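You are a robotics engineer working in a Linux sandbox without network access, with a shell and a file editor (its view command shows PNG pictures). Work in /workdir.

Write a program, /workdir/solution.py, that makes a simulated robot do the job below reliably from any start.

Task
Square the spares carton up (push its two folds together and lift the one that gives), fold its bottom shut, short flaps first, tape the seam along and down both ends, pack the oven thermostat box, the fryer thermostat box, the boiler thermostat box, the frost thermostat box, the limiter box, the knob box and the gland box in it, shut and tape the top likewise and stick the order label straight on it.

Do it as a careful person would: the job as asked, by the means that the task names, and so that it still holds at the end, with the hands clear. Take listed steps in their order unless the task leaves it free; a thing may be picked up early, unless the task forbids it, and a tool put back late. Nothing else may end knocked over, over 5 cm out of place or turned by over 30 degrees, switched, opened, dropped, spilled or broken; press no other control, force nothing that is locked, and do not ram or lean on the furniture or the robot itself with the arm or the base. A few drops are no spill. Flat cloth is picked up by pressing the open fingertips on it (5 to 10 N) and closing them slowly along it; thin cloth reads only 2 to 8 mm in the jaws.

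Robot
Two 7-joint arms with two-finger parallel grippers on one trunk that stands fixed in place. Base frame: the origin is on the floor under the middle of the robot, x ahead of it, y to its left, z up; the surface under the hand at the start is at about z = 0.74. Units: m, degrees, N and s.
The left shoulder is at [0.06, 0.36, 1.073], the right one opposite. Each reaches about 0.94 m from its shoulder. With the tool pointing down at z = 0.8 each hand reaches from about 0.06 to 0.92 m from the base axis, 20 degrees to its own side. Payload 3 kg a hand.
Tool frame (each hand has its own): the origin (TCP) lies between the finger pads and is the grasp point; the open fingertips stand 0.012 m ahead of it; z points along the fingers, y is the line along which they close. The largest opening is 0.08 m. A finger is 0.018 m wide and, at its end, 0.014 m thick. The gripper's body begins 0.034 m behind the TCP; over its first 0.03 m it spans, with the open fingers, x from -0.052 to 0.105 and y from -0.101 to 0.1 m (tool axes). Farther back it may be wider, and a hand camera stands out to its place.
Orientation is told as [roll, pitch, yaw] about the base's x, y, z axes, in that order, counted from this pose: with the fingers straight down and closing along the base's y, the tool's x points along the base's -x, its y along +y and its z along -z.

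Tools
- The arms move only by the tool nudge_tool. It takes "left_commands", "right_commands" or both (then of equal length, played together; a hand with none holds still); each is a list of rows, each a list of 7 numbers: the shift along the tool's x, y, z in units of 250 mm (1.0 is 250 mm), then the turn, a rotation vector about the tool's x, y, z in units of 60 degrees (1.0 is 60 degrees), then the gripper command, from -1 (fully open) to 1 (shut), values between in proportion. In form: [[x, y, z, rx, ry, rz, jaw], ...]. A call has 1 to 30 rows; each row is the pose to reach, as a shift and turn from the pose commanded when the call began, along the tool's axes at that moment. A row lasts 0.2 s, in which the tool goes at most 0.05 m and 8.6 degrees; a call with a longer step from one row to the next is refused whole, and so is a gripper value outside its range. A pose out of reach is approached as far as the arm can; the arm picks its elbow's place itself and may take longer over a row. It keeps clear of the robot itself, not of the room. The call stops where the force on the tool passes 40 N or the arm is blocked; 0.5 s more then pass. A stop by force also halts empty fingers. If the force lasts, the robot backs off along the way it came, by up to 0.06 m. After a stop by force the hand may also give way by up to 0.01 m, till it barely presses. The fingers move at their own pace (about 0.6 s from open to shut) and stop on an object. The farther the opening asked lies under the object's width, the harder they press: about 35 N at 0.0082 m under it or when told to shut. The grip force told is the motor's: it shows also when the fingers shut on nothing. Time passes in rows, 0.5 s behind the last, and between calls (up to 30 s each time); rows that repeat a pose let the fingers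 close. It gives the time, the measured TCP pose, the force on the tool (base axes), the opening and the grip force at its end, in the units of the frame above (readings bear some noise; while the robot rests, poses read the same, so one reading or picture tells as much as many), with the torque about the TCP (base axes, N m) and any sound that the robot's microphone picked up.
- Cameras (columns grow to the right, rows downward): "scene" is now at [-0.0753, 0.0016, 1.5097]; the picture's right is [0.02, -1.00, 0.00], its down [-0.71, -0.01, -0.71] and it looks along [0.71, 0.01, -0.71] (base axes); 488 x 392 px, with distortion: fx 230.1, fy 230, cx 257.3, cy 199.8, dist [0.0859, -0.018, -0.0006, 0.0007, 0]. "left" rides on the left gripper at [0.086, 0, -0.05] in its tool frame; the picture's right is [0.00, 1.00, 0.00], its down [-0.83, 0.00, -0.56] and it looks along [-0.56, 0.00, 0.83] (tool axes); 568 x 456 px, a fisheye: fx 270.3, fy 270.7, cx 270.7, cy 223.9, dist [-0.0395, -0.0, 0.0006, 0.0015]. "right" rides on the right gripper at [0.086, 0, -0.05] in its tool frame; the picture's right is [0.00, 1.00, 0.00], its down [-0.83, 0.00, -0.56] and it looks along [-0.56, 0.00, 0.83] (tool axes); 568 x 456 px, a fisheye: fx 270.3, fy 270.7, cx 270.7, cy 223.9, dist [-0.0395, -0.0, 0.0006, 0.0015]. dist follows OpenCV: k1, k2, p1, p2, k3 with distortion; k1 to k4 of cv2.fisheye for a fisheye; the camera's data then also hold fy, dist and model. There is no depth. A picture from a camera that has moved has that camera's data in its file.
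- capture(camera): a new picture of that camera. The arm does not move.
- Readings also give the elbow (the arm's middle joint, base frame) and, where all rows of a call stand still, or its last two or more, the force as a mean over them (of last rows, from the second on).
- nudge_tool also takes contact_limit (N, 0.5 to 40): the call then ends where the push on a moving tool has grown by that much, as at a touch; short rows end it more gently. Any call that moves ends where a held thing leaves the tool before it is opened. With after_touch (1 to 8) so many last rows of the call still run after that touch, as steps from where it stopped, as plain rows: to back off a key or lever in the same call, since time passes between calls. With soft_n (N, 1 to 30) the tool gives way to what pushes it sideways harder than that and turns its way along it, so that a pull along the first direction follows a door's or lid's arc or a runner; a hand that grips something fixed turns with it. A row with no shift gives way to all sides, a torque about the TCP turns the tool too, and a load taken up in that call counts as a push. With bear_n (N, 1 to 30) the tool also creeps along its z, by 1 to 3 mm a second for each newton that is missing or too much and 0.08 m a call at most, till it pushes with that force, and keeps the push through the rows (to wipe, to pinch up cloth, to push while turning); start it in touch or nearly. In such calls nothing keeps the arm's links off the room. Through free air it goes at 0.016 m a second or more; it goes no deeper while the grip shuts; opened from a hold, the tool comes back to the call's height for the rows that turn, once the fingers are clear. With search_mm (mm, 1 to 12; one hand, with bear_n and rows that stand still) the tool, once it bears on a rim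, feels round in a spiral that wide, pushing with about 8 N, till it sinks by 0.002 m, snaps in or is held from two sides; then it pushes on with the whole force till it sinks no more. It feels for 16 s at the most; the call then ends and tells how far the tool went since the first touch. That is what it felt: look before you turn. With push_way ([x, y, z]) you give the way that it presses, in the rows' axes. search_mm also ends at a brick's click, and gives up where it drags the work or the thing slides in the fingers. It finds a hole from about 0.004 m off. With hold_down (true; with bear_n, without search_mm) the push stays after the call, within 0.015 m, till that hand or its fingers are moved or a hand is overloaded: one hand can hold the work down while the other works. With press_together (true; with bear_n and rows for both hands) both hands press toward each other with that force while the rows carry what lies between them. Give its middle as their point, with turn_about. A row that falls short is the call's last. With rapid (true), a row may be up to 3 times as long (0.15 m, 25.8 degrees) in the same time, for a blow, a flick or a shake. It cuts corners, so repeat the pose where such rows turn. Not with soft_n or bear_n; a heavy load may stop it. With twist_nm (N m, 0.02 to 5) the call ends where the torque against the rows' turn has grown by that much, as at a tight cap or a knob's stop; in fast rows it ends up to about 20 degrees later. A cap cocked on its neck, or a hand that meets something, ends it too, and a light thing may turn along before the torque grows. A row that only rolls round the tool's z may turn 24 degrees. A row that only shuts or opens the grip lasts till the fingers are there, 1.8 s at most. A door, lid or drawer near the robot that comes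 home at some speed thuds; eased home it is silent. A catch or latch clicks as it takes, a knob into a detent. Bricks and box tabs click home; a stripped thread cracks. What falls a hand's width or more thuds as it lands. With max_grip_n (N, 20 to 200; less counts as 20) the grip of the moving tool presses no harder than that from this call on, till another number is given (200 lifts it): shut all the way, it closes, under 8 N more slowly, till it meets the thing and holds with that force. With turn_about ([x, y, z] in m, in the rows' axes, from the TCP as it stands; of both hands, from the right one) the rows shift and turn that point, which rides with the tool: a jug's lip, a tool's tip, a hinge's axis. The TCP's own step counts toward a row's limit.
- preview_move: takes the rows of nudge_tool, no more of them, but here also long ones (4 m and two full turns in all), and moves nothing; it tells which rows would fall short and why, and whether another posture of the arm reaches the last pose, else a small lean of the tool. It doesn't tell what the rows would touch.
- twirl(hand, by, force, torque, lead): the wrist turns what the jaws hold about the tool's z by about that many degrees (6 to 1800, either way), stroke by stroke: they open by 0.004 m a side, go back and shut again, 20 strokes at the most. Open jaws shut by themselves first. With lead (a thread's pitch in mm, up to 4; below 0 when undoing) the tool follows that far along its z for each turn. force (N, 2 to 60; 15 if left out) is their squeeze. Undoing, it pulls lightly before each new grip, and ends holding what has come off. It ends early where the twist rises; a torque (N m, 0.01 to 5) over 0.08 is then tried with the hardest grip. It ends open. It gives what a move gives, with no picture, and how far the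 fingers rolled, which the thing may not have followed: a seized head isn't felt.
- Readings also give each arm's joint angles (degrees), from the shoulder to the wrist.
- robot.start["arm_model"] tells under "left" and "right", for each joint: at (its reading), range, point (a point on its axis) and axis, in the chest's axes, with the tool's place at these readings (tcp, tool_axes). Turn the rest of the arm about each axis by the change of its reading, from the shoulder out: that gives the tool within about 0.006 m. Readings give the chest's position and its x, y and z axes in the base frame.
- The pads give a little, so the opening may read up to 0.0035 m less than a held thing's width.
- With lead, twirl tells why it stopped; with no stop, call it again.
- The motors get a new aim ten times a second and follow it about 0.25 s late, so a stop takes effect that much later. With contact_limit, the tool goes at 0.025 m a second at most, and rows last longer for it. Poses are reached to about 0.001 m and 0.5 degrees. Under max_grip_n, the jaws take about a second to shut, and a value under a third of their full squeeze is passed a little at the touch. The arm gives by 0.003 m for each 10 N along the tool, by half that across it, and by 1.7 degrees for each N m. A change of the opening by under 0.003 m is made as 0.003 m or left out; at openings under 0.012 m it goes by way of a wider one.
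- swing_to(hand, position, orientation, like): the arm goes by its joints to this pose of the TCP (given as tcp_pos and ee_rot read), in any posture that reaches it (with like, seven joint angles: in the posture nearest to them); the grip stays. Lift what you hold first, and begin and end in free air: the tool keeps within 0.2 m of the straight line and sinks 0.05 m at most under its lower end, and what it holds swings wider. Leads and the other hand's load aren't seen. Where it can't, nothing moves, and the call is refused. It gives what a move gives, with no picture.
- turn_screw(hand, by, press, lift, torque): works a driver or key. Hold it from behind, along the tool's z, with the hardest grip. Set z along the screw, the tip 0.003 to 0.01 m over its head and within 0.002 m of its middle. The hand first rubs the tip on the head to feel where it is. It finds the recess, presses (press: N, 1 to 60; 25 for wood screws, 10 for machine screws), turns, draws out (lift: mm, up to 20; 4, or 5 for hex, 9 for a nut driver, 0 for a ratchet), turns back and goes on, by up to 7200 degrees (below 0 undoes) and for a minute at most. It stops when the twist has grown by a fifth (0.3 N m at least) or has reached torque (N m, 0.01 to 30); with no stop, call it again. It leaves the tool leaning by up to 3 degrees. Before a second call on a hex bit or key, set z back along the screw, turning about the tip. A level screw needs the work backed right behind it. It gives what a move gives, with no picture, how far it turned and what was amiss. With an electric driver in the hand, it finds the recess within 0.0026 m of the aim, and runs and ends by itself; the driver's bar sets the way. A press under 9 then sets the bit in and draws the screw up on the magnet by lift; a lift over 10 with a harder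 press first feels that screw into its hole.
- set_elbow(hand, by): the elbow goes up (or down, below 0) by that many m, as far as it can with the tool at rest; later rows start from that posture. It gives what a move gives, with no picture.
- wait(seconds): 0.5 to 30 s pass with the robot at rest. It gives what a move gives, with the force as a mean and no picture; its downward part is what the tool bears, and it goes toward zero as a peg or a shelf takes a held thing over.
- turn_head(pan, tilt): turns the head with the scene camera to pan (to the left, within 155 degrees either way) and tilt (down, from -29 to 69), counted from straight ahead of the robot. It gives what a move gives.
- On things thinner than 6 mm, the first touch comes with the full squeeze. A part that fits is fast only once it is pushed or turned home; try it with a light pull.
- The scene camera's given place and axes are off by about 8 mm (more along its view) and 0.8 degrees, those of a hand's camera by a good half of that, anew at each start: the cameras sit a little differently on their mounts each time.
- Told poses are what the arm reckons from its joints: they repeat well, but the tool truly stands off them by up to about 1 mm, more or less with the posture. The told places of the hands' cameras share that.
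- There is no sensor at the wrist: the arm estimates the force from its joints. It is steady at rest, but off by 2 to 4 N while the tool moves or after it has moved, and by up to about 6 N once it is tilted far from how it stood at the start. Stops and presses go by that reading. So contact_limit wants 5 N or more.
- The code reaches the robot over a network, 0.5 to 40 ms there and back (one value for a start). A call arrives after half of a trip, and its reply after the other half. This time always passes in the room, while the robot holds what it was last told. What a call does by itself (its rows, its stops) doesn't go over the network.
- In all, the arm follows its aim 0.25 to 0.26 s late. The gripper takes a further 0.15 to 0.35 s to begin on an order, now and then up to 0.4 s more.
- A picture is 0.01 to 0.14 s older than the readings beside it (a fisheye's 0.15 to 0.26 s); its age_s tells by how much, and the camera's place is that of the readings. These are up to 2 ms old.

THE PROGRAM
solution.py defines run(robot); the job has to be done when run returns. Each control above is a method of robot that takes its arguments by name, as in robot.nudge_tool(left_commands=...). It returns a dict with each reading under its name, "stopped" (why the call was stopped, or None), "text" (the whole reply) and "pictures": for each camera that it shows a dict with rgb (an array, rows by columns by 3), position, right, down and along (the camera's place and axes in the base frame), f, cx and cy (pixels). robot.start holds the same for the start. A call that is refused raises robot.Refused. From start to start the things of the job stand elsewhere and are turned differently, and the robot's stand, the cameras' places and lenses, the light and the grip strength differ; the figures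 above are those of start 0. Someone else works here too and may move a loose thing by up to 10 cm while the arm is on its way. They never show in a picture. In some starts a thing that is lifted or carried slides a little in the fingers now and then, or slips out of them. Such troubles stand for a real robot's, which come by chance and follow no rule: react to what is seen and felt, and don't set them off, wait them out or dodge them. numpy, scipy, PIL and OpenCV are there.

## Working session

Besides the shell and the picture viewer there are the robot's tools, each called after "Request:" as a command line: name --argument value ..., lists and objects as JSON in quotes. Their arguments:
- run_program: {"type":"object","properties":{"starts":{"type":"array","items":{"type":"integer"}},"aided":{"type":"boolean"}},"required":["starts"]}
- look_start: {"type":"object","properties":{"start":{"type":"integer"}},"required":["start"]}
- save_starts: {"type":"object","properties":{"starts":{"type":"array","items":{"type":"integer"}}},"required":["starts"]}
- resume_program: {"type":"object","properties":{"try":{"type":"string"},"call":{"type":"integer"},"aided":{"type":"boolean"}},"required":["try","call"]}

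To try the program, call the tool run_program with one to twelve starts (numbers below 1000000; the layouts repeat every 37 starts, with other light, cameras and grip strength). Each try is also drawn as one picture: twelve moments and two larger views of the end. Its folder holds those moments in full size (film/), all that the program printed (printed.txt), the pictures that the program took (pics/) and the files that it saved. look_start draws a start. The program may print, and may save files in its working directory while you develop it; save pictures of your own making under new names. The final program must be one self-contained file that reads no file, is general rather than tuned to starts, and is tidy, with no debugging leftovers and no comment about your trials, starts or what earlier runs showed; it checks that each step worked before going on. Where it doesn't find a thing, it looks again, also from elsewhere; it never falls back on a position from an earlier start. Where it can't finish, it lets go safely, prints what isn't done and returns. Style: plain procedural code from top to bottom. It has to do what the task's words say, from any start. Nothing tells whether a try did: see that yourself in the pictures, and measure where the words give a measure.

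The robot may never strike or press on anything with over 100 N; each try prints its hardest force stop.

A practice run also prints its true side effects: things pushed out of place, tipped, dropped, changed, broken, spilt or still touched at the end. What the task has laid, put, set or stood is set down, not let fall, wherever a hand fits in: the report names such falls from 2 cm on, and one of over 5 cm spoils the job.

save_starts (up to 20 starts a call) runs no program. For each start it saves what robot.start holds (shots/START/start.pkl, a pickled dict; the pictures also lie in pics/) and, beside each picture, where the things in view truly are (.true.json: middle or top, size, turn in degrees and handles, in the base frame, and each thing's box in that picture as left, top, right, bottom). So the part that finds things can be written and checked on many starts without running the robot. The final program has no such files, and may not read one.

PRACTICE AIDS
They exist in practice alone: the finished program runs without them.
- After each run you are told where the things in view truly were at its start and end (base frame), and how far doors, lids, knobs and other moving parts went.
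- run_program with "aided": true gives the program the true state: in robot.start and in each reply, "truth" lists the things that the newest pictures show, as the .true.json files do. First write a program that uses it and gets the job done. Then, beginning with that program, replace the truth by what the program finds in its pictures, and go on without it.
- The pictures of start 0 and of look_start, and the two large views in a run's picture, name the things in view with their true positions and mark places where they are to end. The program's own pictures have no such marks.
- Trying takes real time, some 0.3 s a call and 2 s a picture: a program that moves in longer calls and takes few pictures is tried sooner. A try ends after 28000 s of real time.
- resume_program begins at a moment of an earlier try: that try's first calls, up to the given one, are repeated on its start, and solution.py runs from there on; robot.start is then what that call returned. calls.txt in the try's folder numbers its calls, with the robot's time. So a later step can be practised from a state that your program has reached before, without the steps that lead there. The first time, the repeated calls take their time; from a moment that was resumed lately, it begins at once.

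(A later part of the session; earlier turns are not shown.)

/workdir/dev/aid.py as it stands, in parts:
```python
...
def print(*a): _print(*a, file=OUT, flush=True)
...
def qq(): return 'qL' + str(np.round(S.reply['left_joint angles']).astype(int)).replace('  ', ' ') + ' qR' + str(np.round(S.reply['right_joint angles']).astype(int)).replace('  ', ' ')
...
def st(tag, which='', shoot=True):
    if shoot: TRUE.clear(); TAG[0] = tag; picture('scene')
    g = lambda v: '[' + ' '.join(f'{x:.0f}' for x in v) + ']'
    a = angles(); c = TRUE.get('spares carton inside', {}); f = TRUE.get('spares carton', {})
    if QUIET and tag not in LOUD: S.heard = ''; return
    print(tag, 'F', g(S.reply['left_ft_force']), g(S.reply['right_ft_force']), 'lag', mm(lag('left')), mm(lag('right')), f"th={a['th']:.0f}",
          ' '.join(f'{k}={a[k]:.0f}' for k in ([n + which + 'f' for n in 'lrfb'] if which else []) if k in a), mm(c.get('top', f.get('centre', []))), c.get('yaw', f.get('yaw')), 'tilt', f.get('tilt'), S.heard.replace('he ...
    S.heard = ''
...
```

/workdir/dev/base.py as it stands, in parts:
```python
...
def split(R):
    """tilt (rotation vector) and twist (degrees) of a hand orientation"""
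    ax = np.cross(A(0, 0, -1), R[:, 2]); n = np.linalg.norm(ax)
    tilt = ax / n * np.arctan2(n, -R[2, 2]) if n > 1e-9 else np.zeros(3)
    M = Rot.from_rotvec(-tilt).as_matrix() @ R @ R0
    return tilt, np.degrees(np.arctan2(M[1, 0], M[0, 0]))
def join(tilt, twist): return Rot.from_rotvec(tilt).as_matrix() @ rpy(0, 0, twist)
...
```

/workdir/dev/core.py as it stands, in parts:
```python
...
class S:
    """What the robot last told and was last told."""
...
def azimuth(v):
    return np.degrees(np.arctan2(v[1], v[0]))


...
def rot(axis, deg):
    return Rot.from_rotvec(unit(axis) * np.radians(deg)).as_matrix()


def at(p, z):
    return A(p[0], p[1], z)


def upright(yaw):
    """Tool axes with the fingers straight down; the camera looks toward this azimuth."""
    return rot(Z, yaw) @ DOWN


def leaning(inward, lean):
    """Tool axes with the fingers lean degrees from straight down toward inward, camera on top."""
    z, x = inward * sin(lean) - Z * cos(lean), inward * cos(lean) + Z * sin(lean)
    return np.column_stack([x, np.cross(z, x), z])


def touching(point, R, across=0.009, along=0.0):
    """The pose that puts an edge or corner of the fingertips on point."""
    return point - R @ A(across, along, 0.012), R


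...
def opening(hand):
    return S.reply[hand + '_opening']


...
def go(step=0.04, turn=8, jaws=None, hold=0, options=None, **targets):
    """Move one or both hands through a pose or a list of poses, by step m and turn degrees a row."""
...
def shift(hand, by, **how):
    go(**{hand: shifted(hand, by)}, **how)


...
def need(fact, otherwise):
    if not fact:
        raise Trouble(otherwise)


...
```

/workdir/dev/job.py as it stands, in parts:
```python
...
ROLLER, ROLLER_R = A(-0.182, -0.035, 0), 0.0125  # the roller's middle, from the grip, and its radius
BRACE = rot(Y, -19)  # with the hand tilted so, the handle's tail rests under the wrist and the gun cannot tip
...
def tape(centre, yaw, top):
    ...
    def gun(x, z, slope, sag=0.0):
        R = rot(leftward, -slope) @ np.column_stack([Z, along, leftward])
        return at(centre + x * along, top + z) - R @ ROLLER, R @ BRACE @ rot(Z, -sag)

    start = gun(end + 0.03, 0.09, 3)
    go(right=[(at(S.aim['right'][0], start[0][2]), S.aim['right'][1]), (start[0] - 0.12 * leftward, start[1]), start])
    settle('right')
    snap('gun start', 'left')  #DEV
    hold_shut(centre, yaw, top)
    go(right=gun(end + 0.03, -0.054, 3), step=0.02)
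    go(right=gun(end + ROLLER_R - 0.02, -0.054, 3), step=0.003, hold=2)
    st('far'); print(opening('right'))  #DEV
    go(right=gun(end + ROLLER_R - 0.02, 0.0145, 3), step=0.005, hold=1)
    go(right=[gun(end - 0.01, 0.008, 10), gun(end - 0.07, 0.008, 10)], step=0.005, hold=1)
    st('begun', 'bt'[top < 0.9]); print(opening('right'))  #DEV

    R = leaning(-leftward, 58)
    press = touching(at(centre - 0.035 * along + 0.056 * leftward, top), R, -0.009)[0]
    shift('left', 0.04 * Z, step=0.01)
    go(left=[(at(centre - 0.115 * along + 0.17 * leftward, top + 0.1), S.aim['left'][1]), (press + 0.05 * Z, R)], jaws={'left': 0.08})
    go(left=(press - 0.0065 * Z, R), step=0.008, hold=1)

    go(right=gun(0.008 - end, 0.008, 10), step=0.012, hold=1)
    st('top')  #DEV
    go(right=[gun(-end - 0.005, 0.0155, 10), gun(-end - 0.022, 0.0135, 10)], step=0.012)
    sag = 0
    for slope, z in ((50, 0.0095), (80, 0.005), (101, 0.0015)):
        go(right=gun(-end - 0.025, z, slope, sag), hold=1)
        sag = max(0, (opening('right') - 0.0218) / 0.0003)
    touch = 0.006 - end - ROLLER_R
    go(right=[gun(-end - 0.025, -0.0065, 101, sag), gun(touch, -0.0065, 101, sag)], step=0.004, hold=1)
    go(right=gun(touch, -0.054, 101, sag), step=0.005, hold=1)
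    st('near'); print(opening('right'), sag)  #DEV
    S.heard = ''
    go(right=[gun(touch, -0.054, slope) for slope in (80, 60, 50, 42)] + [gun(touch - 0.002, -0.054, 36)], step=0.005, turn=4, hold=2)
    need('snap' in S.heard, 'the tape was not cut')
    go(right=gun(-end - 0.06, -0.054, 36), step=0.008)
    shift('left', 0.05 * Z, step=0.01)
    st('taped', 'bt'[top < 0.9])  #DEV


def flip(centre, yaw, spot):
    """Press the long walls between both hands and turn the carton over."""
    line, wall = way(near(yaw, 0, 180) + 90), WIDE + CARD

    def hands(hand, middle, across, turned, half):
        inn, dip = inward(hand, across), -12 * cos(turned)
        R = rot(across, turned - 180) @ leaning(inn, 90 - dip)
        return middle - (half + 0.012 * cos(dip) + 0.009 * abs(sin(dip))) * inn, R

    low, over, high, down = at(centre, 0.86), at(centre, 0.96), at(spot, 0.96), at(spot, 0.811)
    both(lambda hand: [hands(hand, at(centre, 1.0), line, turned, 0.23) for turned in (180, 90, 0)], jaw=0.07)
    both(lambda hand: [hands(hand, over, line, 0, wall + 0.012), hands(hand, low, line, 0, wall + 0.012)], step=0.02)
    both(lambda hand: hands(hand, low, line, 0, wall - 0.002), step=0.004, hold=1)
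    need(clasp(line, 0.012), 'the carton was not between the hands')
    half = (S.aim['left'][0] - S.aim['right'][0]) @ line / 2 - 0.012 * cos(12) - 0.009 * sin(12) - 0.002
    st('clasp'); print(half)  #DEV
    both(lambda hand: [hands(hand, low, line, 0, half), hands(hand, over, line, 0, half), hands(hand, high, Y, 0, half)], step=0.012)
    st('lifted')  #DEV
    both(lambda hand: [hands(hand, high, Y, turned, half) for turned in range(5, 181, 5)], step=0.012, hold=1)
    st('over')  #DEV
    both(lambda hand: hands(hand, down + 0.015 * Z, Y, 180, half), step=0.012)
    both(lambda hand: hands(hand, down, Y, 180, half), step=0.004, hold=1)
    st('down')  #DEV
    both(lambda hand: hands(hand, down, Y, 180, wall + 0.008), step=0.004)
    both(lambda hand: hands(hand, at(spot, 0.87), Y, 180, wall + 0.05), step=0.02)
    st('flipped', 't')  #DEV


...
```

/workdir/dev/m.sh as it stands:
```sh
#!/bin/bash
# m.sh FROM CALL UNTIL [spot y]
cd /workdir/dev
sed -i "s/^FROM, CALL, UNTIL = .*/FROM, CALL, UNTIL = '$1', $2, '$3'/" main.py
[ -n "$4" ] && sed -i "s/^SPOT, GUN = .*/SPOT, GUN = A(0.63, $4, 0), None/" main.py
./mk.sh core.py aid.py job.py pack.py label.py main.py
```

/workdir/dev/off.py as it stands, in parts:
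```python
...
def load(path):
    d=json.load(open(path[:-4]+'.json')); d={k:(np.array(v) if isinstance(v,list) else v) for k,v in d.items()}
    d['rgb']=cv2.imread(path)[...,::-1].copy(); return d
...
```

```bash
cd /workdir/dev; cat offl.py cam.py lp.py lg.sh mk.sh; ls ../runs/079_start3 ../runs/079_start3/*/ | head -60; cat ../runs/079_start3/log.txt
```

```text
import pickle, types
exec(open('/workdir/dev/core.py').read())
def load(n=5):
    S.robot = types.SimpleNamespace(start=pickle.load(open(f'/workdir/shots/{n}/start.pkl','rb'))); begin(S.robot)
load()
np.set_printoptions(precision=3, suppress=True, linewidth=160)
import json, glob
def truth(n):
    T = {}
    for f in sorted(glob.glob(f'/workdir/shots/{n}/pics/*.true.json')):
        t = json.load(open(f)); t = t.get('things', t) if isinstance(t, dict) else t
        T.update({x['name']: x for x in t})
    return T
def flat_of(T):
    c = T['spares carton inside']; u = way(c['yaw'])
    return at(A(*c['top']) + 0.045 * np.cross(Z, u) + 0.085 * u, 0), c['yaw']

def cam_axes(pic): return np.column_stack([pic['right'], pic['down'], pic['along']])
def project(pic, P):
    P = np.asarray(P, float); q = (P.reshape(-1, 3) - pic['position']) @ cam_axes(pic); k = pic['dist']
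    if pic['model'] == 'fisheye':
        r = np.hypot(q[:, 0], q[:, 1]) + 1e-12; t = np.arctan2(r, q[:, 2]); t2 = t * t
        s = t * (1 + t2 * (k[0] + t2 * (k[1] + t2 * (k[2] + t2 * k[3])))) / r; x, y = q[:, 0] * s, q[:, 1] * s
    else:
        z = np.maximum(q[:, 2], 1e-3); a, b = q[:, 0] / z, q[:, 1] / z; r2 = np.minimum(a * a + b * b, 4.0)
        s = 1 + r2 * (k[0] + r2 * (k[1] + r2 * k[4]))
        x = a * s + 2 * k[2] * a * b + k[3] * (r2 + 2 * a * a); y = b * s + k[2] * (r2 + 2 * b * b) + 2 * k[3] * a * b
    return np.column_stack([pic['f'] * x + pic['cx'], pic['fy'] * y + pic['cy']]).reshape(P.shape[:-1] + (2,))
def rays(pic, uv):
    uv = np.asarray(uv, float).reshape(-1, 2); K = np.array([[pic['f'], 0, pic['cx']], [0, pic['fy'], pic['cy']], [0, 0, 1]]); k = np.asarray(pic['dist'], float)
    if pic['model'] == 'fisheye':
        x, y = (uv[:, 0] - pic['cx']) / pic['f'], (uv[:, 1] - pic['cy']) / pic['fy']; td = np.hypot(x, y) + 1e-12; t = td.copy()
        for _ in range(8): t = td / (1 + t * t * (k[0] + t * t * (k[1] + t * t * (k[2] + t * t * k[3]))))
        d = np.column_stack([np.sin(t) * x / td, np.sin(t) * y / td, np.cos(t)])
    else:
        n = cv2.undistortPoints(uv.reshape(-1, 1, 2), K, k).reshape(-1, 2); d = np.column_stack([n, np.ones(len(n))]); d /= np.linalg.norm(d, axis=1)[:, None]
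    return d @ cam_axes(pic).T
def on_plane(pic, uv, z):
    d = rays(pic, uv); return pic['position'] + d * ((z - pic['position'][2]) / d[:, 2])[:, None]
def ortho(pic, origin, ex, ey, w, h, res):
    """picture of the plane through origin; columns along ex, rows along ey"""
    i, j = np.meshgrid(np.arange(w), np.arange(h))
    P = np.asarray(origin) + res * (i[..., None] * np.asarray(ex) + j[..., None] * np.asarray(ey))
    uv = project(pic, P).astype(np.float32)
    return cv2.remap(pic['rgb'], uv[..., 0], uv[..., 1], cv2.INTER_LINEAR)
import sys,glob,os,cv2,numpy as np
# lp.py scale cols sel [run] [crop=cam:x0,y0,x1,y1]: montage of last run's pictures -> view/a.png ; sel: 'all' | python slice | comma list, optional cam prefix l/r/s ; hand cams are turned 180
sc,cols,sel=float(sys.argv[1]),int(sys.argv[2]),sys.argv[3]
run=sorted(glob.glob('/workdir/runs/*/'))[-1]; crops={}; out='a'; flip=True
for a in sys.argv[4:]:
    if ':' in a: c,v=a.split(':'); crops[c]=list(map(int,v.split(',')))
    elif a=='noflip': flip=False
    elif a[0].isdigit(): run=sorted(glob.glob('/workdir/runs/'+a+'*/'))[-1]
    else: out=a
fs=[f for f in sorted(glob.glob(run+'pics/*.png')) if not os.path.basename(f).startswith('000')]
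if sel[0] in 'lrs': fs=[f for f in fs if os.path.basename(f).split('_')[1][0]==sel[0]]; sel=sel[1:] or 'all'
if sel!='all': fs=eval('fs['+sel+']') if ':' in sel else [fs[int(i)] for i in sel.split(',')]
ims=[]
for f in fs:
    im=cv2.imread(f); cam=os.path.basename(f).split('_')[1][0]
    if cam!='s' and flip: im=im[::-1,::-1].copy()
    if cam in crops: c=crops[cam]; im=im[c[1]:c[3],c[0]:c[2]]
    s=sc*(1 if not ims else ims[0].shape[0]/sc/im.shape[0])
    im=cv2.resize(im,None,fx=s,fy=s,interpolation=cv2.INTER_CUBIC if s>1 else cv2.INTER_AREA)
    cv2.putText(im,os.path.basename(f)[:-4],(3,12),0,0.4,(0,255,255),1); ims.append(im)
H=max(i.shape[0] for i in ims);W=max(i.shape[1] for i in ims)
ims=[cv2.copyMakeBorder(i,0,H-i.shape[0],0,W-i.shape[1],cv2.BORDER_CONSTANT) for i in ims]
while len(ims)%cols: ims.append(np.zeros_like(ims[0]))
im=np.vstack([np.hstack(ims[i:i+cols]) for i in range(0,len(ims),cols)]); cv2.imwrite('/workdir/view/'+out+'.png',im); print(run,len(fs),im.shape)
#!/bin/bash
d=$(ls -d /workdir/runs/*/ | sort | tail -1); [ -n "$1" ] && d=$(ls -d /workdir/runs/$1*/)
sed 's/ tilt 90//; s/; the commanded pose is now the measured one//; s/ (the readings are from after the stop)//' $d/log.txt | cut -c1-170
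#!/bin/bash
cd /workdir/dev; cat "$@" > ../solution.py
../runs/079_start3:
calls.txt
film.png
log.pkl
log.txt
printed.txt
solution.py
== trap call 92 t 153.5
   carton [628 -49 0] -93.0 90.1
curled F [2 6 16] [0 -2 14] lag [-1 -1 -5] [-1 1 -4] th=90 lbf=100 rbf=100 fbf=0 [551 -45 876] -93.0 tilt 90 
curled F [0 7 24] [2 -2 21] lag [-0 -1 -8] [-2 1 -7] th=90 lbf=88 rbf=88 fbf=61 bbf=0 [558 -46 876] -92.0 tilt 90 
curled F [2 4 13] [-0 -2 20] lag [-0 -0 -4] [-2 1 -6] th=90 lbf=93 rbf=88 fbf=66 bbf=0 [644 -49 920] -92.0 tilt 90 
curled F [1 4 11] [-1 2 8] lag [-0 0 -4] [-1 -0 -2] th=89 lbf=94 rbf=95 fbf=67 bbf=0 [645 -49 921] -92.0 tilt 90 
curled F [3 1 13] [2 2 12] lag [-0 1 -4] [-1 -1 -3] th=89 lbf=90 rbf=90 fbf=90 bbf=0 [636 -48 921] -92.0 tilt 90 
curled F [3 3 -0] [1 2 2] lag [-0 0 0] [-0 -0 0] th=89 lbf=87 rbf=86 fbf=42 bbf=0 [554 -44 876] -93.0 tilt 90 
   carton [641 -50 0] -93.0 89.3
curled F [3 2 15] [0 1 13] lag [-0 -0 -6] [-1 -0 -5] th=89 lbf=99 rbf=99 bbf=0 [641 -49 921] -93.0 tilt 90 
curled F [4 4 24] [0 -2 19] lag [-1 -1 -8] [-1 1 -7] th=90 lbf=88 rbf=88 fbf=42 bbf=67 [639 -50 921] -93.0 tilt 90 
curled F [4 3 12] [0 -3 20] lag [0 0 -4] [-2 1 -7] th=90 lbf=95 rbf=89 fbf=42 bbf=72 [639 -50 921] -93.0 tilt 90 
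curled F [4 2 11] [0 2 10] lag [-0 0 -3] [-1 -0 -2] th=90 lbf=96 rbf=96 fbf=42 bbf=72 [638 -50 921] -94.0 tilt 90 
curled F [3 1 12] [-0 2 11] lag [0 0 -4] [-0 -0 -3] th=90 lbf=90 rbf=90 fbf=42 bbf=90 [638 -50 921] -94.0 tilt 90 
curled F [2 2 1] [1 1 2] lag [0 0 0] [-1 -0 0] th=90 lbf=87 rbf=87 fbf=41 bbf=43 [632 -49 921] -93.0 tilt 90 
== turn1 call 126 t 202.5
   carton [632 -49 0] -93.0 89.9
turned F [2 1 1] [1 2 0] lag [1 -0 0] [-0 0 1] th=90 lbf=87 rbf=87 fbf=41 bbf=42 [631 -49 921] 0.0 tilt 90 
== tape1 call 135 t 216.8
   carton [631 -49 0] 0.0 89.9
   aside [-0 0 0]
   gun gripped [-41 18 -0] 5.0 0 0.022
   force 20.6
   gun lifted [-41 18 0] 5.0 0 0.022
   gun start [-40 17 1] -11.0 89 0.022
   settle left [  4.  19.  42. 102. -14.  65.  50.] [ 41.  15.   0. 102.   0.  63.  41.]
tent F [-0 -0 13] [0 1 -3] lag [-1 1 -6] [-0 -1 1] th=90 lbf=90 fbf=90 bbf=90 [631 -136 876] 0.0 tilt 90 
far F [-1 -1 12] [5 2 -3] lag [-1 1 -6] [-2 1 0] th=90  [631 -136 876] 0.0 tilt 90 
0.0229
begun F [-0 -2 12] [2 2 8] lag [-1 1 -6] [-1 0 -5] th=90 lbf=90 fbf=90 bbf=90 [631 -136 876] 0.0 tilt 90  rip, rip rip, rip
0.022
top F [1 2 12] [3 1 11] lag [-0 0 -7] [-2 0 -5] th=90  [631 -135 876] 0.0 tilt 90  rip, rip, rip
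near F [2 2 12] [-2 2 -2] lag [-1 0 -7] [-0 0 0] th=90  [636 -48 921] 0.0 tilt 90  rip rip
0.0229 0.6666666666666627
TROUBLE the tape was not cut qL[ 26 22 -3 117 84 53 50] qR[111 -61 -74 147 113  0 -32]
end F [1 2 14] [1 2 -4] lag [-1 0 -7] [-1 -0 2] th=90 fbf=90 bbf=90 [638 -135 876] 1.0 tilt 90 ls: cannot access '../runs/079_start3/*/': No such file or directory
```

```bash
cd /workdir/dev; cat > lv.py <<'EOF'
import sys, glob, pickle, cv2, numpy as np
# lv.py RUN scale cols tagfilter(comma; prefix cam/) [crop x0,y0,x1,y1] : montage from log.pkl
run = sorted(glob.glob('/workdir/runs/' + sys.argv[1] + '*/'))[-1]
L = pickle.load(open(run + 'log.pkl', 'rb')); sc, cols = float(sys.argv[2]), int(sys.argv[3])
if sys.argv[4] == 'list':
    print(' '.join(f"{i}:{e['cam'][0]}/{e['tag']}" for i, e in enumerate(L))); sys.exit()
sel = []
for w in sys.argv[4].split(','):
    if w.lstrip('-').isdigit(): sel.append(int(w) % len(L))
    else:
        c, t = w.split('/') if '/' in w else ('', w)
        sel += [i for i, e in enumerate(L) if e['tag'].startswith(t) and e['cam'].startswith(c)]
crop = list(map(int, sys.argv[5].split(','))) if len(sys.argv) > 5 else None
ims = []
for i in sel:
    im = L[i]['pic']['rgb'][..., ::-1].copy()
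    if L[i]['cam'] != 'scene': im = im[::-1, ::-1].copy() if len(sys.argv) > 6 else im
    if crop: im = im[crop[1]:crop[3], crop[0]:crop[2]]
    im = cv2.resize(im, None, fx=sc, fy=sc, interpolation=cv2.INTER_CUBIC if sc > 1 else cv2.INTER_AREA)
    cv2.putText(im, f"{i} {L[i]['cam'][0]} {L[i]['tag']}", (3, 12), 0, 0.4, (0, 255, 255), 1); ims.append(im)
H = max(i.shape[0] for i in ims); W = max(i.shape[1] for i in ims)
ims = [cv2.copyMakeBorder(i, 0, H - i.shape[0], 0, W - i.shape[1], cv2.BORDER_CONSTANT) for i in ims]
while len(ims) % cols: ims.append(np.zeros_like(ims[0]))
im = np.vstack([np.hstack(ims[i:i + cols]) for i in range(0, len(ims), cols)]); cv2.imwrite('/workdir/view/a.png', im); print(run, im.shape)
EOF
python3 lv.py 079 1 1 list; python3 lv.py 079 3 3 s/far,s/begun,s/top,s/near,s/end 180,110,380,260; cat ../runs/079_start3/calls.txt | tail -32 | cut -c1-200
```

```text
0:s/look 1:l/look 2:r/look 3:s/curled 4:s/curled 5:s/curled 6:s/curled 7:s/curled 8:s/curled 9:s/look 10:l/look 11:r/look 12:s/curled 13:s/curled 14:s/curled 15:s/curled 16:s/curled 17:s/curled 18:s/look 19:l/look 20:r/look 21:s/turned 22:s/look 23:l/look 24:r/look 25:s/label 26:r/gun hover 27:s/gun gripped 28:s/gun lifted 29:l/gun start 30:s/tent 31:s/far 32:s/begun 33:s/top 34:s/near 35:s/end
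/workdir/runs/079_start3/ (900, 1800, 3)
146 228.3 s capture
147 230.8 s nudge_tool
148 230.8 s capture
149 237.3 s nudge_tool
150 238.0 s nudge_tool
151 238.0 s capture
152 243.1 s nudge_tool
153 245.0 s swing_to
154 246.5 s nudge_tool
155 250.6 s nudge_tool
156 250.6 s capture
157 252.7 s nudge_tool
158 256.2 s nudge_tool
159 256.2 s capture
160 259.7 s nudge_tool
161 264.1 s nudge_tool
162 264.1 s capture
163 265.5 s nudge_tool
164 270.8 s nudge_tool
165 273.1 s nudge_tool
166 276.8 s nudge_tool
167 276.8 s capture
168 278.1 s nudge_tool
169 280.1 s nudge_tool
170 282.9 s nudge_tool
171 284.6 s nudge_tool
172 286.8 s nudge_tool
173 289.4 s nudge_tool
174 289.4 s capture
175 296.7 s nudge_tool
176 300.4 s nudge_tool
177 300.4 s capture
```

View /workdir/view/a.png

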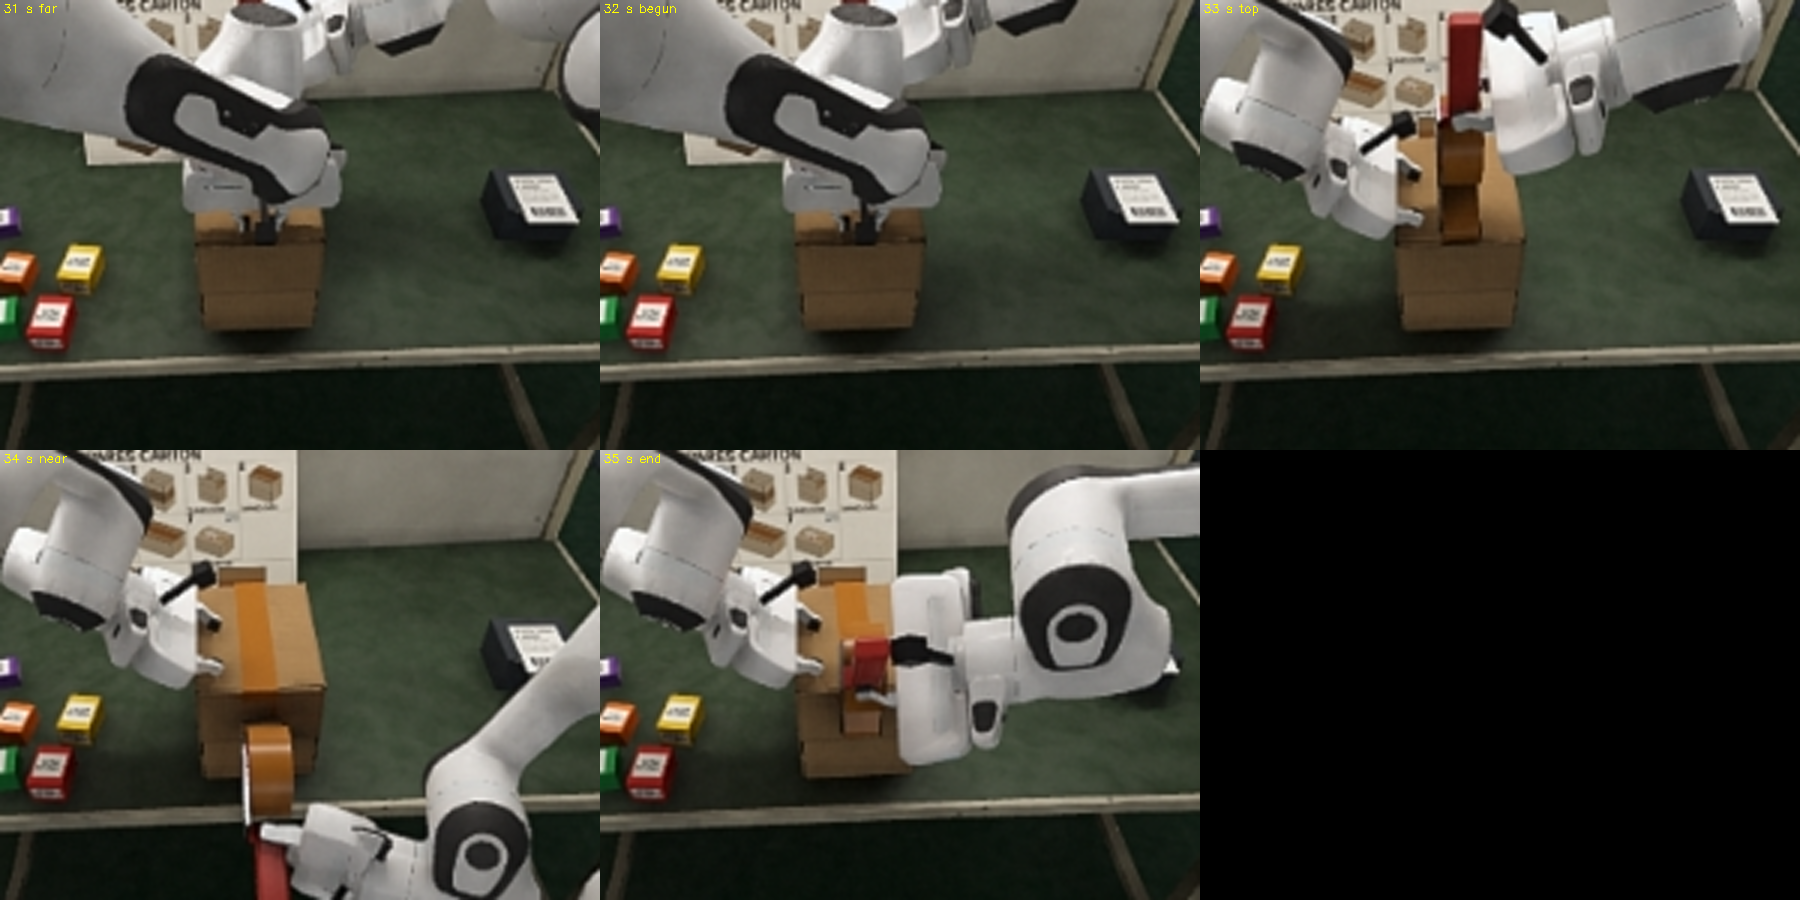

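```bash
cd /workdir/dev; python3 - <<'EOF'
s = open('job.py').read()
a = s.index("    go(right=gun(end + 0.03, -0.054, 3), step=0.02)")
b = s.index("def flip(")
new = '''    go(right=gun(end + 0.03, -0.054, 3), step=0.02)
    go(right=gun(end + ROLLER_R - 0.02, -0.054, 3), step=0.003, hold=2)
    st('far'); print(opening('right'), qq())  #DEV
    go(right=gun(end + ROLLER_R - 0.02, -0.034, 3), step=0.005, hold=1)
    st('rise'); print(opening('right'))  #DEV
    go(right=gun(end + ROLLER_R - 0.02, 0.0145, 3), step=0.005, hold=1)
    st('rise'); print(opening('right'))  #DEV
    go(right=[gun(end - 0.01, 0.008, 10), gun(end - 0.07, 0.008, 10)], step=0.005, hold=1)
    st('begun', 'bt'[top < 0.9]); print(opening('right'), qq())  #DEV

    R = leaning(-leftward, 58)
    press = touching(at(centre - 0.035 * along + 0.056 * leftward, top), R, -0.009)[0]
    shift('left', 0.04 * Z, step=0.01)
    go(left=[(at(centre - 0.115 * along + 0.17 * leftward, top + 0.1), S.aim['left'][1]), (press + 0.05 * Z, R)], jaws={'left': 0.08})
    go(left=(press - 0.0065 * Z, R), step=0.008, hold=1)
    go(right=gun(0.008 - end, 0.008, 10), step=0.012, hold=1)
    st('top'); print(qq())  #DEV

    stand = at(centre + 0.07 * along + 0.068 * leftward, top + 0.012)
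    steep = rot(along, -5) @ upright(azimuth(-leftward))
    go(left=[(press + 0.04 * Z, R), (stand + 0.05 * Z + 0.08 * leftward, R), (stand + 0.05 * Z + 0.08 * leftward, steep), (stand + 0.02 * Z, steep)], jaws={'left': 0.04})
    go(left=(stand - 0.006 * Z, steep), step=0.005, hold=1)
    st('stand'); print(qq())  #DEV
    go(right=[gun(-end - 0.005, 0.0155, 10), gun(-end - 0.022, 0.0135, 10)], step=0.012)
    sag = 0
    for slope, z in ((50, 0.0095), (80, 0.005), (101, 0.0015)):
        go(right=gun(-end - 0.025, z, slope, sag), hold=1)
        sag = max(0, (opening('right') - 0.0218) / 0.0003)
        print(slope, opening('right'), qq())  #DEV
    touch = 0.006 - end - ROLLER_R
    go(right=[gun(-end - 0.025, -0.0065, 101, sag), gun(touch, -0.0065, 101, sag)], step=0.004, hold=1)
    st('near0'); print(opening('right'), sag, qq())  #DEV
    go(right=gun(touch, -0.054, 101, sag), step=0.005, hold=1)
    st('near'); print(opening('right'), sag, qq())  #DEV
    S.heard = ''
    for slope in (80, 60, 50, 42, 36):
        go(right=gun(touch, -0.054, slope), step=0.005, turn=4, hold=2)
        if 'snap' in S.heard: break
        st('cut'); print(slope, opening('right'), qq())  #DEV
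    for deeper in (0.004, 0.008, 0.012, 0.016):
        if 'snap' in S.heard: break
        go(right=gun(touch + deeper, -0.054, 36), step=0.005, turn=4, hold=2)
        if 'snap' in S.heard: break
        st('cut'); print(deeper, opening('right'), qq())  #DEV
    need('snap' in S.heard, 'the tape was not cut')
    go(right=gun(-end - 0.06, -0.054, 36), step=0.008)
    shift('left', 0.05 * Z, step=0.01)
    st('taped', 'bt'[top < 0.9])  #DEV


'''
open('job.py', 'w').write(s[:a] + new + s[b:])
EOF
./m.sh tape1 135 flip -0.049
```

```text
(no output)
```

Request:
resume_program --try "079_start3" --call 135 --aided true

```text
start 3: the program ran to its end; ended at 319 s after 66 calls; force stops 0; side effects: sp carton back bottom is still touched; sp gun is still touched; picture: runs/080_start3/film.png
truly, at the start (base frame, m): spares carton middle [0.541, 0.021, 0.742], turned -86.0 degrees; oven thermostat box middle [0.521, 0.266, 0.76], turned -95.0 degrees; spares carton inside top [0.496, 0.018, 0.828], turned -86.0 degrees; fryer thermostat box middle [0.631, 0.237, 0.76], turned -100.0 degrees; boiler thermostat box middle [0.757, 0.014, 0.76], turned 98.0 degrees; frost thermostat box middle [0.531, 0.356, 0.76], turned -173.0 degrees; limiter box middle [0.628, 0.341, 0.758], turned 80.0 degrees; knob box middle [0.79, 0.166, 0.761], turned -110.0 degrees; gland box middle [0.755, 0.395, 0.755], turned 13.0 degrees; order label middle [0.703, -0.528, 0.815], turned -93.0 degrees; spares carton back top flap middle [0.648, -0.141, 0.752], turned to 0.0 degrees (shut 90.0, open 0.0); spares carton back wall middle [0.554, -0.148, 0.752], turned to 178.0 degrees (shut 90.0, open 0.0); spares carton front top flap middle [0.634, 0.028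, 0.742], turned to 0.0 degrees (shut 90.0, open 0.0); spares carton left top flap middle [0.628, 0.063, 0.749], turned to 0.0 degrees (shut 90.0, open 0.0); spares carton back bottom flap middle [0.46, -0.155, 0.752], turned to 0.0 degrees (shut 90.0, open 0.0); spares carton left wall middle [0.538, 0.056, 0.749], turned to 2.0 degrees (shut 90.0, open 0.0)
truly, at the end (base frame, m): oven thermostat box middle [0.521, 0.266, 0.76], turned -95.0 degrees; fryer thermostat box middle [0.631, 0.237, 0.76], turned -100.0 degrees; boiler thermostat box middle [0.6, 0.461, 0.76], turned 0.0 degrees; frost thermostat box middle [0.531, 0.356, 0.76], turned -173.0 degrees; limiter box middle [0.628, 0.341, 0.758], turned 80.0 degrees; knob box middle [0.72, 0.521, 0.761], turned 0.0 degrees; gland box middle [0.755, 0.395, 0.755], turned 13.0 degrees; order label middle [0.703, -0.528, 0.815], turned -93.0 degrees; red tape gun middle [0.467, -0.054, 1.017], turned -20.0 degrees; spares carton back bottom flap middle [0.635, -0.009, 0.927], turned to 90.2 degrees (shut 90.0, open 0.0); spares carton back wall middle [0.633, 0.034, 0.876], turned to 90.1 degrees (shut 90.0, open 0.0); spares carton front bottom flap middle [0.639, -0.096, 0.927], turned to 90.2 degrees (shut 90.0, open 0.0); spares carton back top flap middle [0.633, 0.033, 0.783], turned to 1.0 degrees (shut 90.0, open 0.0); spares carton right top flap middle [0.759, -0.048, 0.787], turned to -0.0 degrees (shut 90.0, open 0.0); spares carton left wall middle [0.515, -0.058, 0.876], turned to 90.0 degrees (shut 90.0, open 0.0); spares carton left top flap middle [0.515, -0.058, 0.787], turned to 0.0 degrees (shut 90.0, open 0.0)
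truly, parts that move: spares carton back top flap turns from 90 (shut) to 0 (open) degrees: 0 at the start, -0.6 to 1 on the way, 1 at the end; spares carton back wall turns from 90 (shut) to 0 (open) degrees: 178 at the start, 45 to 178 on the way, 90.1 at the end; spares carton front top flap turns from 90 (shut) to 0 (open) degrees: 0 at the start, -2.7 to 1 on the way, 1 at the end; spares carton left top flap turns from 90 (shut) to 0 (open) degrees: 0 at the start, 0 to 0 on the way, 0 at the end; spares carton back bottom flap turns from 90 (shut) to 0 (open) degrees: 0 at the start, 0 to 90.3 on the way, 90.2 at the end; spares carton left wall turns from 90 (shut) to 0 (open) degrees: 2 at the start, 2 to 135 on the way, 90 at the end; spares carton front bottom flap turns from 90 (shut) to 0 (open) degrees: 0 at the start, 0 to 90.3 on the way, 90.2 at the end; spares carton left bottom flap turns from 90 (shut) to 0 (open) degrees: 0 at the start, 0 to 100 on the way, 90 at the end
TROUBLE the tape was not cut
```

```bash
cd /workdir/dev; ./lg.sh
```

```text
== tape1 call 135 t 216.8
   carton [631 -49 0] 0.0 89.9
   aside [-0 0 0]
   gun gripped [-42 17 -1] 5.0 0 0.022
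   force 20.9
   gun lifted [-42 17 -0] 4.0 0 0.022
   gun start [-41 17 -0] -13.0 89 0.022
   settle left [  4.  19.  42. 102. -14.  64.  50.] [ 41.  15.   0. 102.   0.  63.  41.]
tent F [1 -2 12] [1 2 -3] lag [-0 0 -7] [-1 1 0] th=90 lbf=90 fbf=90 bbf=90 [631 -135 876] 0.0 
far F [-2 -1 12] [4 2 -3] lag [-0 1 -6] [-3 1 -1] th=90  [631 -136 876] 0.0 
0.0229 qL[ 40 22  1 109 -1 49 41] qR[-6 42 26 79 63 60 65]
rise F [-2 -0 12] [5 1 -4] lag [-0 1 -6] [-2 1 -0] th=90  [631 -136 876] 0.0  rip
0.0232
rise F [-2 -1 12] [1 1 -5] lag [-0 1 -6] [-1 0 1] th=90  [631 -136 876] 0.0  rip
0.022
begun F [-1 -1 12] [2 2 10] lag [-0 1 -6] [-1 1 -5] th=90 lbf=90 fbf=90 bbf=90 [631 -136 876] 0.0  rip, rip
0.0223 qL[ 40 22  1 109 -1 49 41] qR[-12 21 30 102 73 58 55]
top F [2 3 13] [3 1 12] lag [-1 0 -7] [-2 1 -5] th=90  [631 -135 876] 0.0  rip, rip, rip
qL[ 26 22 -3 117 84 53 50] qR[-13 -9 31 134 91 65 46]
stand F [-2 2 8] [-4 -2 -11] lag [-1 0 -7] [0 2 5] th=90  [633 -137 876] 0.0 
qL[ 30 38 -4 83  8 57 -67] qR[-13 -9 32 134 90 64 48]
50 0.022 qL[ 30 38 -4 83  8 57 -67] qR[ -2 -39 36 166 123 64  2]
80 0.022 qL[ 30 38 -4 83  8 57 -67] qR[ 62 -24 -26 174 140 58 -72]
101 0.022 qL[ 30 38 -4 83  8 57 -67] qR[ 138 -11 -110 173 136  84 -106]
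near0 F [1 2 12] [-1 2 -1] lag [-1 1 -7] [0 -1 -1] th=90  [633 -51 921] 0.0 
0.022 0.6666666666666627 qL[ 30 38 -4 83  8 57 -67] qR[ 136 -22 -114 169 129  77 -113]
near F [2 1 12] [-1 2 -5] lag [-1 1 -7] [0 -0 -0] th=90  [636 -52 921] 2.0  rip
0.0232 0.6666666666666627 qL[ 30 38 -4 83  8 57 -67] qR[ 141 -41 -128 163 120  70 -125]
cut F [2 1 12] [1 2 -4] lag [-1 1 -7] [-1 -1 -1] th=90  [637 -53 921] 2.0 
80 0.0229 qL[ 30 38 -4 83  8 57 -67] qR[112 -30 -89 168 132 56 -92]
cut F [2 1 12] [1 1 -5] lag [-1 1 -7] [-1 -0 -0] th=90  [637 -53 921] 2.0 
60 0.0229 qL[ 30 38 -4 83  8 57 -67] qR[101 -42 -72 161 131 31 -67]
cut F [2 1 12] [1 1 -5] lag [-1 1 -7] [-1 -0 -0] th=90  [637 -53 921] 2.0 
50 0.0229 qL[ 30 38 -4 83  8 57 -67] qR[103 -48 -72 155 126 19 -53]
cut F [3 1 13] [1 1 -4] lag [-1 1 -7] [-0 -1 -0] th=90  [641 -139 876] 2.0 
42 0.0229 qL[ 30 38 -4 83  8 57 -67] qR[108 -55 -73 150 121  9 -42]
cut F [3 2 12] [-2 2 -4] lag [-1 1 -7] [-0 -0 0] th=90  [641 -139 876] 2.0 
36 0.0229 qL[ 30 38 -4 83  8 57 -67] qR[112 -63 -74 146 114 -1 -33]
cut F [3 1 12] [-6 1 -1] lag [-1 1 -7] [2 -1 -1] th=90  [641 -139 876] 2.0 
0.004 0.0229 qL[ 30 38 -4 83  8 57 -67] qR[113 -64 -74 146 114 -2 -33]
cut F [3 1 12] [-8 2 2] lag [-1 1 -7] [2 -1 -2] th=90  [641 -139 876] 2.0 
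0.008 0.0238 qL[ 30 38 -4 83  8 57 -67] qR[113 -64 -74 145 113 -3 -32]
cut F [4 1 12] [-10 2 3] lag [-1 1 -7] [3 -1 -1] th=90  [641 -139 876] 2.0 
0.012 0.0244 qL[ 30 38 -4 83  8 57 -67] qR[114 -66 -75 145 112 -4 -32]
cut F [4 1 12] [-10 2 6] lag [-1 1 -7] [3 -2 -3] th=90  [641 -139 876] 2.0 
0.016 0.0255 qL[ 30 38 -4 83  8 57 -67] qR[114 -67 -75 144 110 -5 -31]
TROUBLE the tape was not cut qL[ 30 38 -4 83  8 57 -67] qR[114 -67 -75 144 110 -5 -31]
end F [4 1 12] [-10 2 6] lag [-1 1 -7] [3 -2 -3] th=90 fbf=90 bbf=90 [641 -139 876] 2.0 
```

```bash
cd /workdir/dev; cat > gl.py <<'EOF'
import sys
exec(open('offl.py').read())
run = sorted(glob.glob('/workdir/runs/' + sys.argv[1] + '*/'))[-1]
L = pickle.load(open(run + 'log.pkl', 'rb')); BRACE = rot(Y, -19)
for i, e in enumerate(L):
    T = {t['name']: t for t in e['truth']}; t = T.get('red tape gun'); p, R = e['pose']['right']
    if t and t['centre'][2] > 0.8: print(i, e['tag'], np.round(1000 * BRACE @ R.T @ (t['centre'] - p)), t['yaw'], t['tilt'], e['open']['right'], np.round(p * 1000), t.get('size'), t.get('foot_top_z'))
print(S.robot.start['arm_model']['right']['range'])
EOF
python3 gl.py 080; python3 lv.py 080 3 3 s/top,s/stand,s/near0,-9,-4,-1 180,110,380,260
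```

```text
6 gun lifted [-42.  17.  -0.] 4.0 0 0.022 [ 686. -359.  949.] [0.307, 0.125, 0.058] [0.92, 0.979]
7 gun start [-41.  17.  -0.] -13.0 89 0.022 [ 811.  -51. 1202.] [0.307, 0.125, 0.058] [1.005, 1.318]
8 tent [-41.  16.  -1.] -14.0 89 0.022 [ 812.  -50. 1202.] [0.307, 0.125, 0.058] [1.005, 1.319]
9 far [-41.  19.   0.] -6.0 89 0.0229 [ 776.  -50. 1059.] [0.307, 0.125, 0.058] [0.859, 1.181]
10 rise [-41.  20.  -0.] -7.0 89 0.0232 [ 775.  -50. 1079.] [0.307, 0.125, 0.058] [0.878, 1.2]
11 rise [-43.  17.   0.] -17.0 89 0.022 [ 774.  -49. 1126.] [0.307, 0.125, 0.058] [0.928, 1.241]
12 begun [-42.  18.  -0.] -3.0 89 0.0223 [ 689.  -50. 1127.] [0.307, 0.125, 0.058] [0.926, 1.253]
13 top [-42.  18.   0.] -3.0 89 0.0223 [ 520.  -50. 1128.] [0.307, 0.125, 0.058] [0.926, 1.253]
14 stand [-43.  13.  -3.] -60.0 85 0.0241 [ 518.  -51. 1117.] [0.307, 0.125, 0.058] [0.918, 1.235]
15 near0 [-44.  18.  -4.] -5.0 91 0.022 [315. -48. 923.] [0.307, 0.125, 0.058] [0.855, 1.046]
16 near [-42.  15.  -5.] -7.0 92 0.0232 [315. -49. 875.] [0.307, 0.125, 0.058] [0.815, 0.981]
17 cut [-42.  15.  -6.] -8.0 89 0.0229 [328. -48. 942.] [0.307, 0.125, 0.058] [0.855, 1.046]
18 cut [-42.  15.  -5.] -9.0 87 0.0229 [361. -49. 996.] [0.307, 0.125, 0.058] [0.853, 1.126]
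19 cut [-42.  16.  -5.] -10.0 86 0.0229 [ 385.  -49. 1019.] [0.307, 0.125, 0.058] [0.853, 1.156]
20 cut [-41.  16.  -5.] -11.0 85 0.0229 [ 405.  -48. 1034.] [0.307, 0.125, 0.058] [0.854, 1.174]
21 cut [-41.  15.  -4.] -13.0 85 0.0229 [ 422.  -49. 1042.] [0.307, 0.125, 0.058] [0.854, 1.183]
22 cut [-42.  16.  -5.] -13.0 85 0.0229 [ 424.  -48. 1044.] [0.307, 0.125, 0.058] [0.854, 1.184]
23 cut [-42.  14.  -6.] -15.0 84 0.0238 [ 428.  -48. 1044.] [0.307, 0.125, 0.058] [0.852, 1.184]
24 cut [-42.  12.  -6.] -17.0 84 0.0244 [ 431.  -48. 1044.] [0.307, 0.125, 0.058] [0.85, 1.184]
25 cut [-42.  10.  -7.] -20.0 84 0.0255 [ 435.  -47. 1046.] [0.307, 0.125, 0.058] [0.85, 1.185]
26 end [-42.  10.  -7.] -20.0 84 0.0255 [ 435.  -47. 1046.] [0.307, 0.125, 0.058] [0.85, 1.185]
[[-164.0, 164.0], [-99.0, 99.0], [-164.0, 164.0], [6.0, 174.0], [-164.0, 164.0], [-33.0, 179.0], [-209.0, 119.0]]
/workdir/runs/080_start3/ (900, 1800, 3)
```

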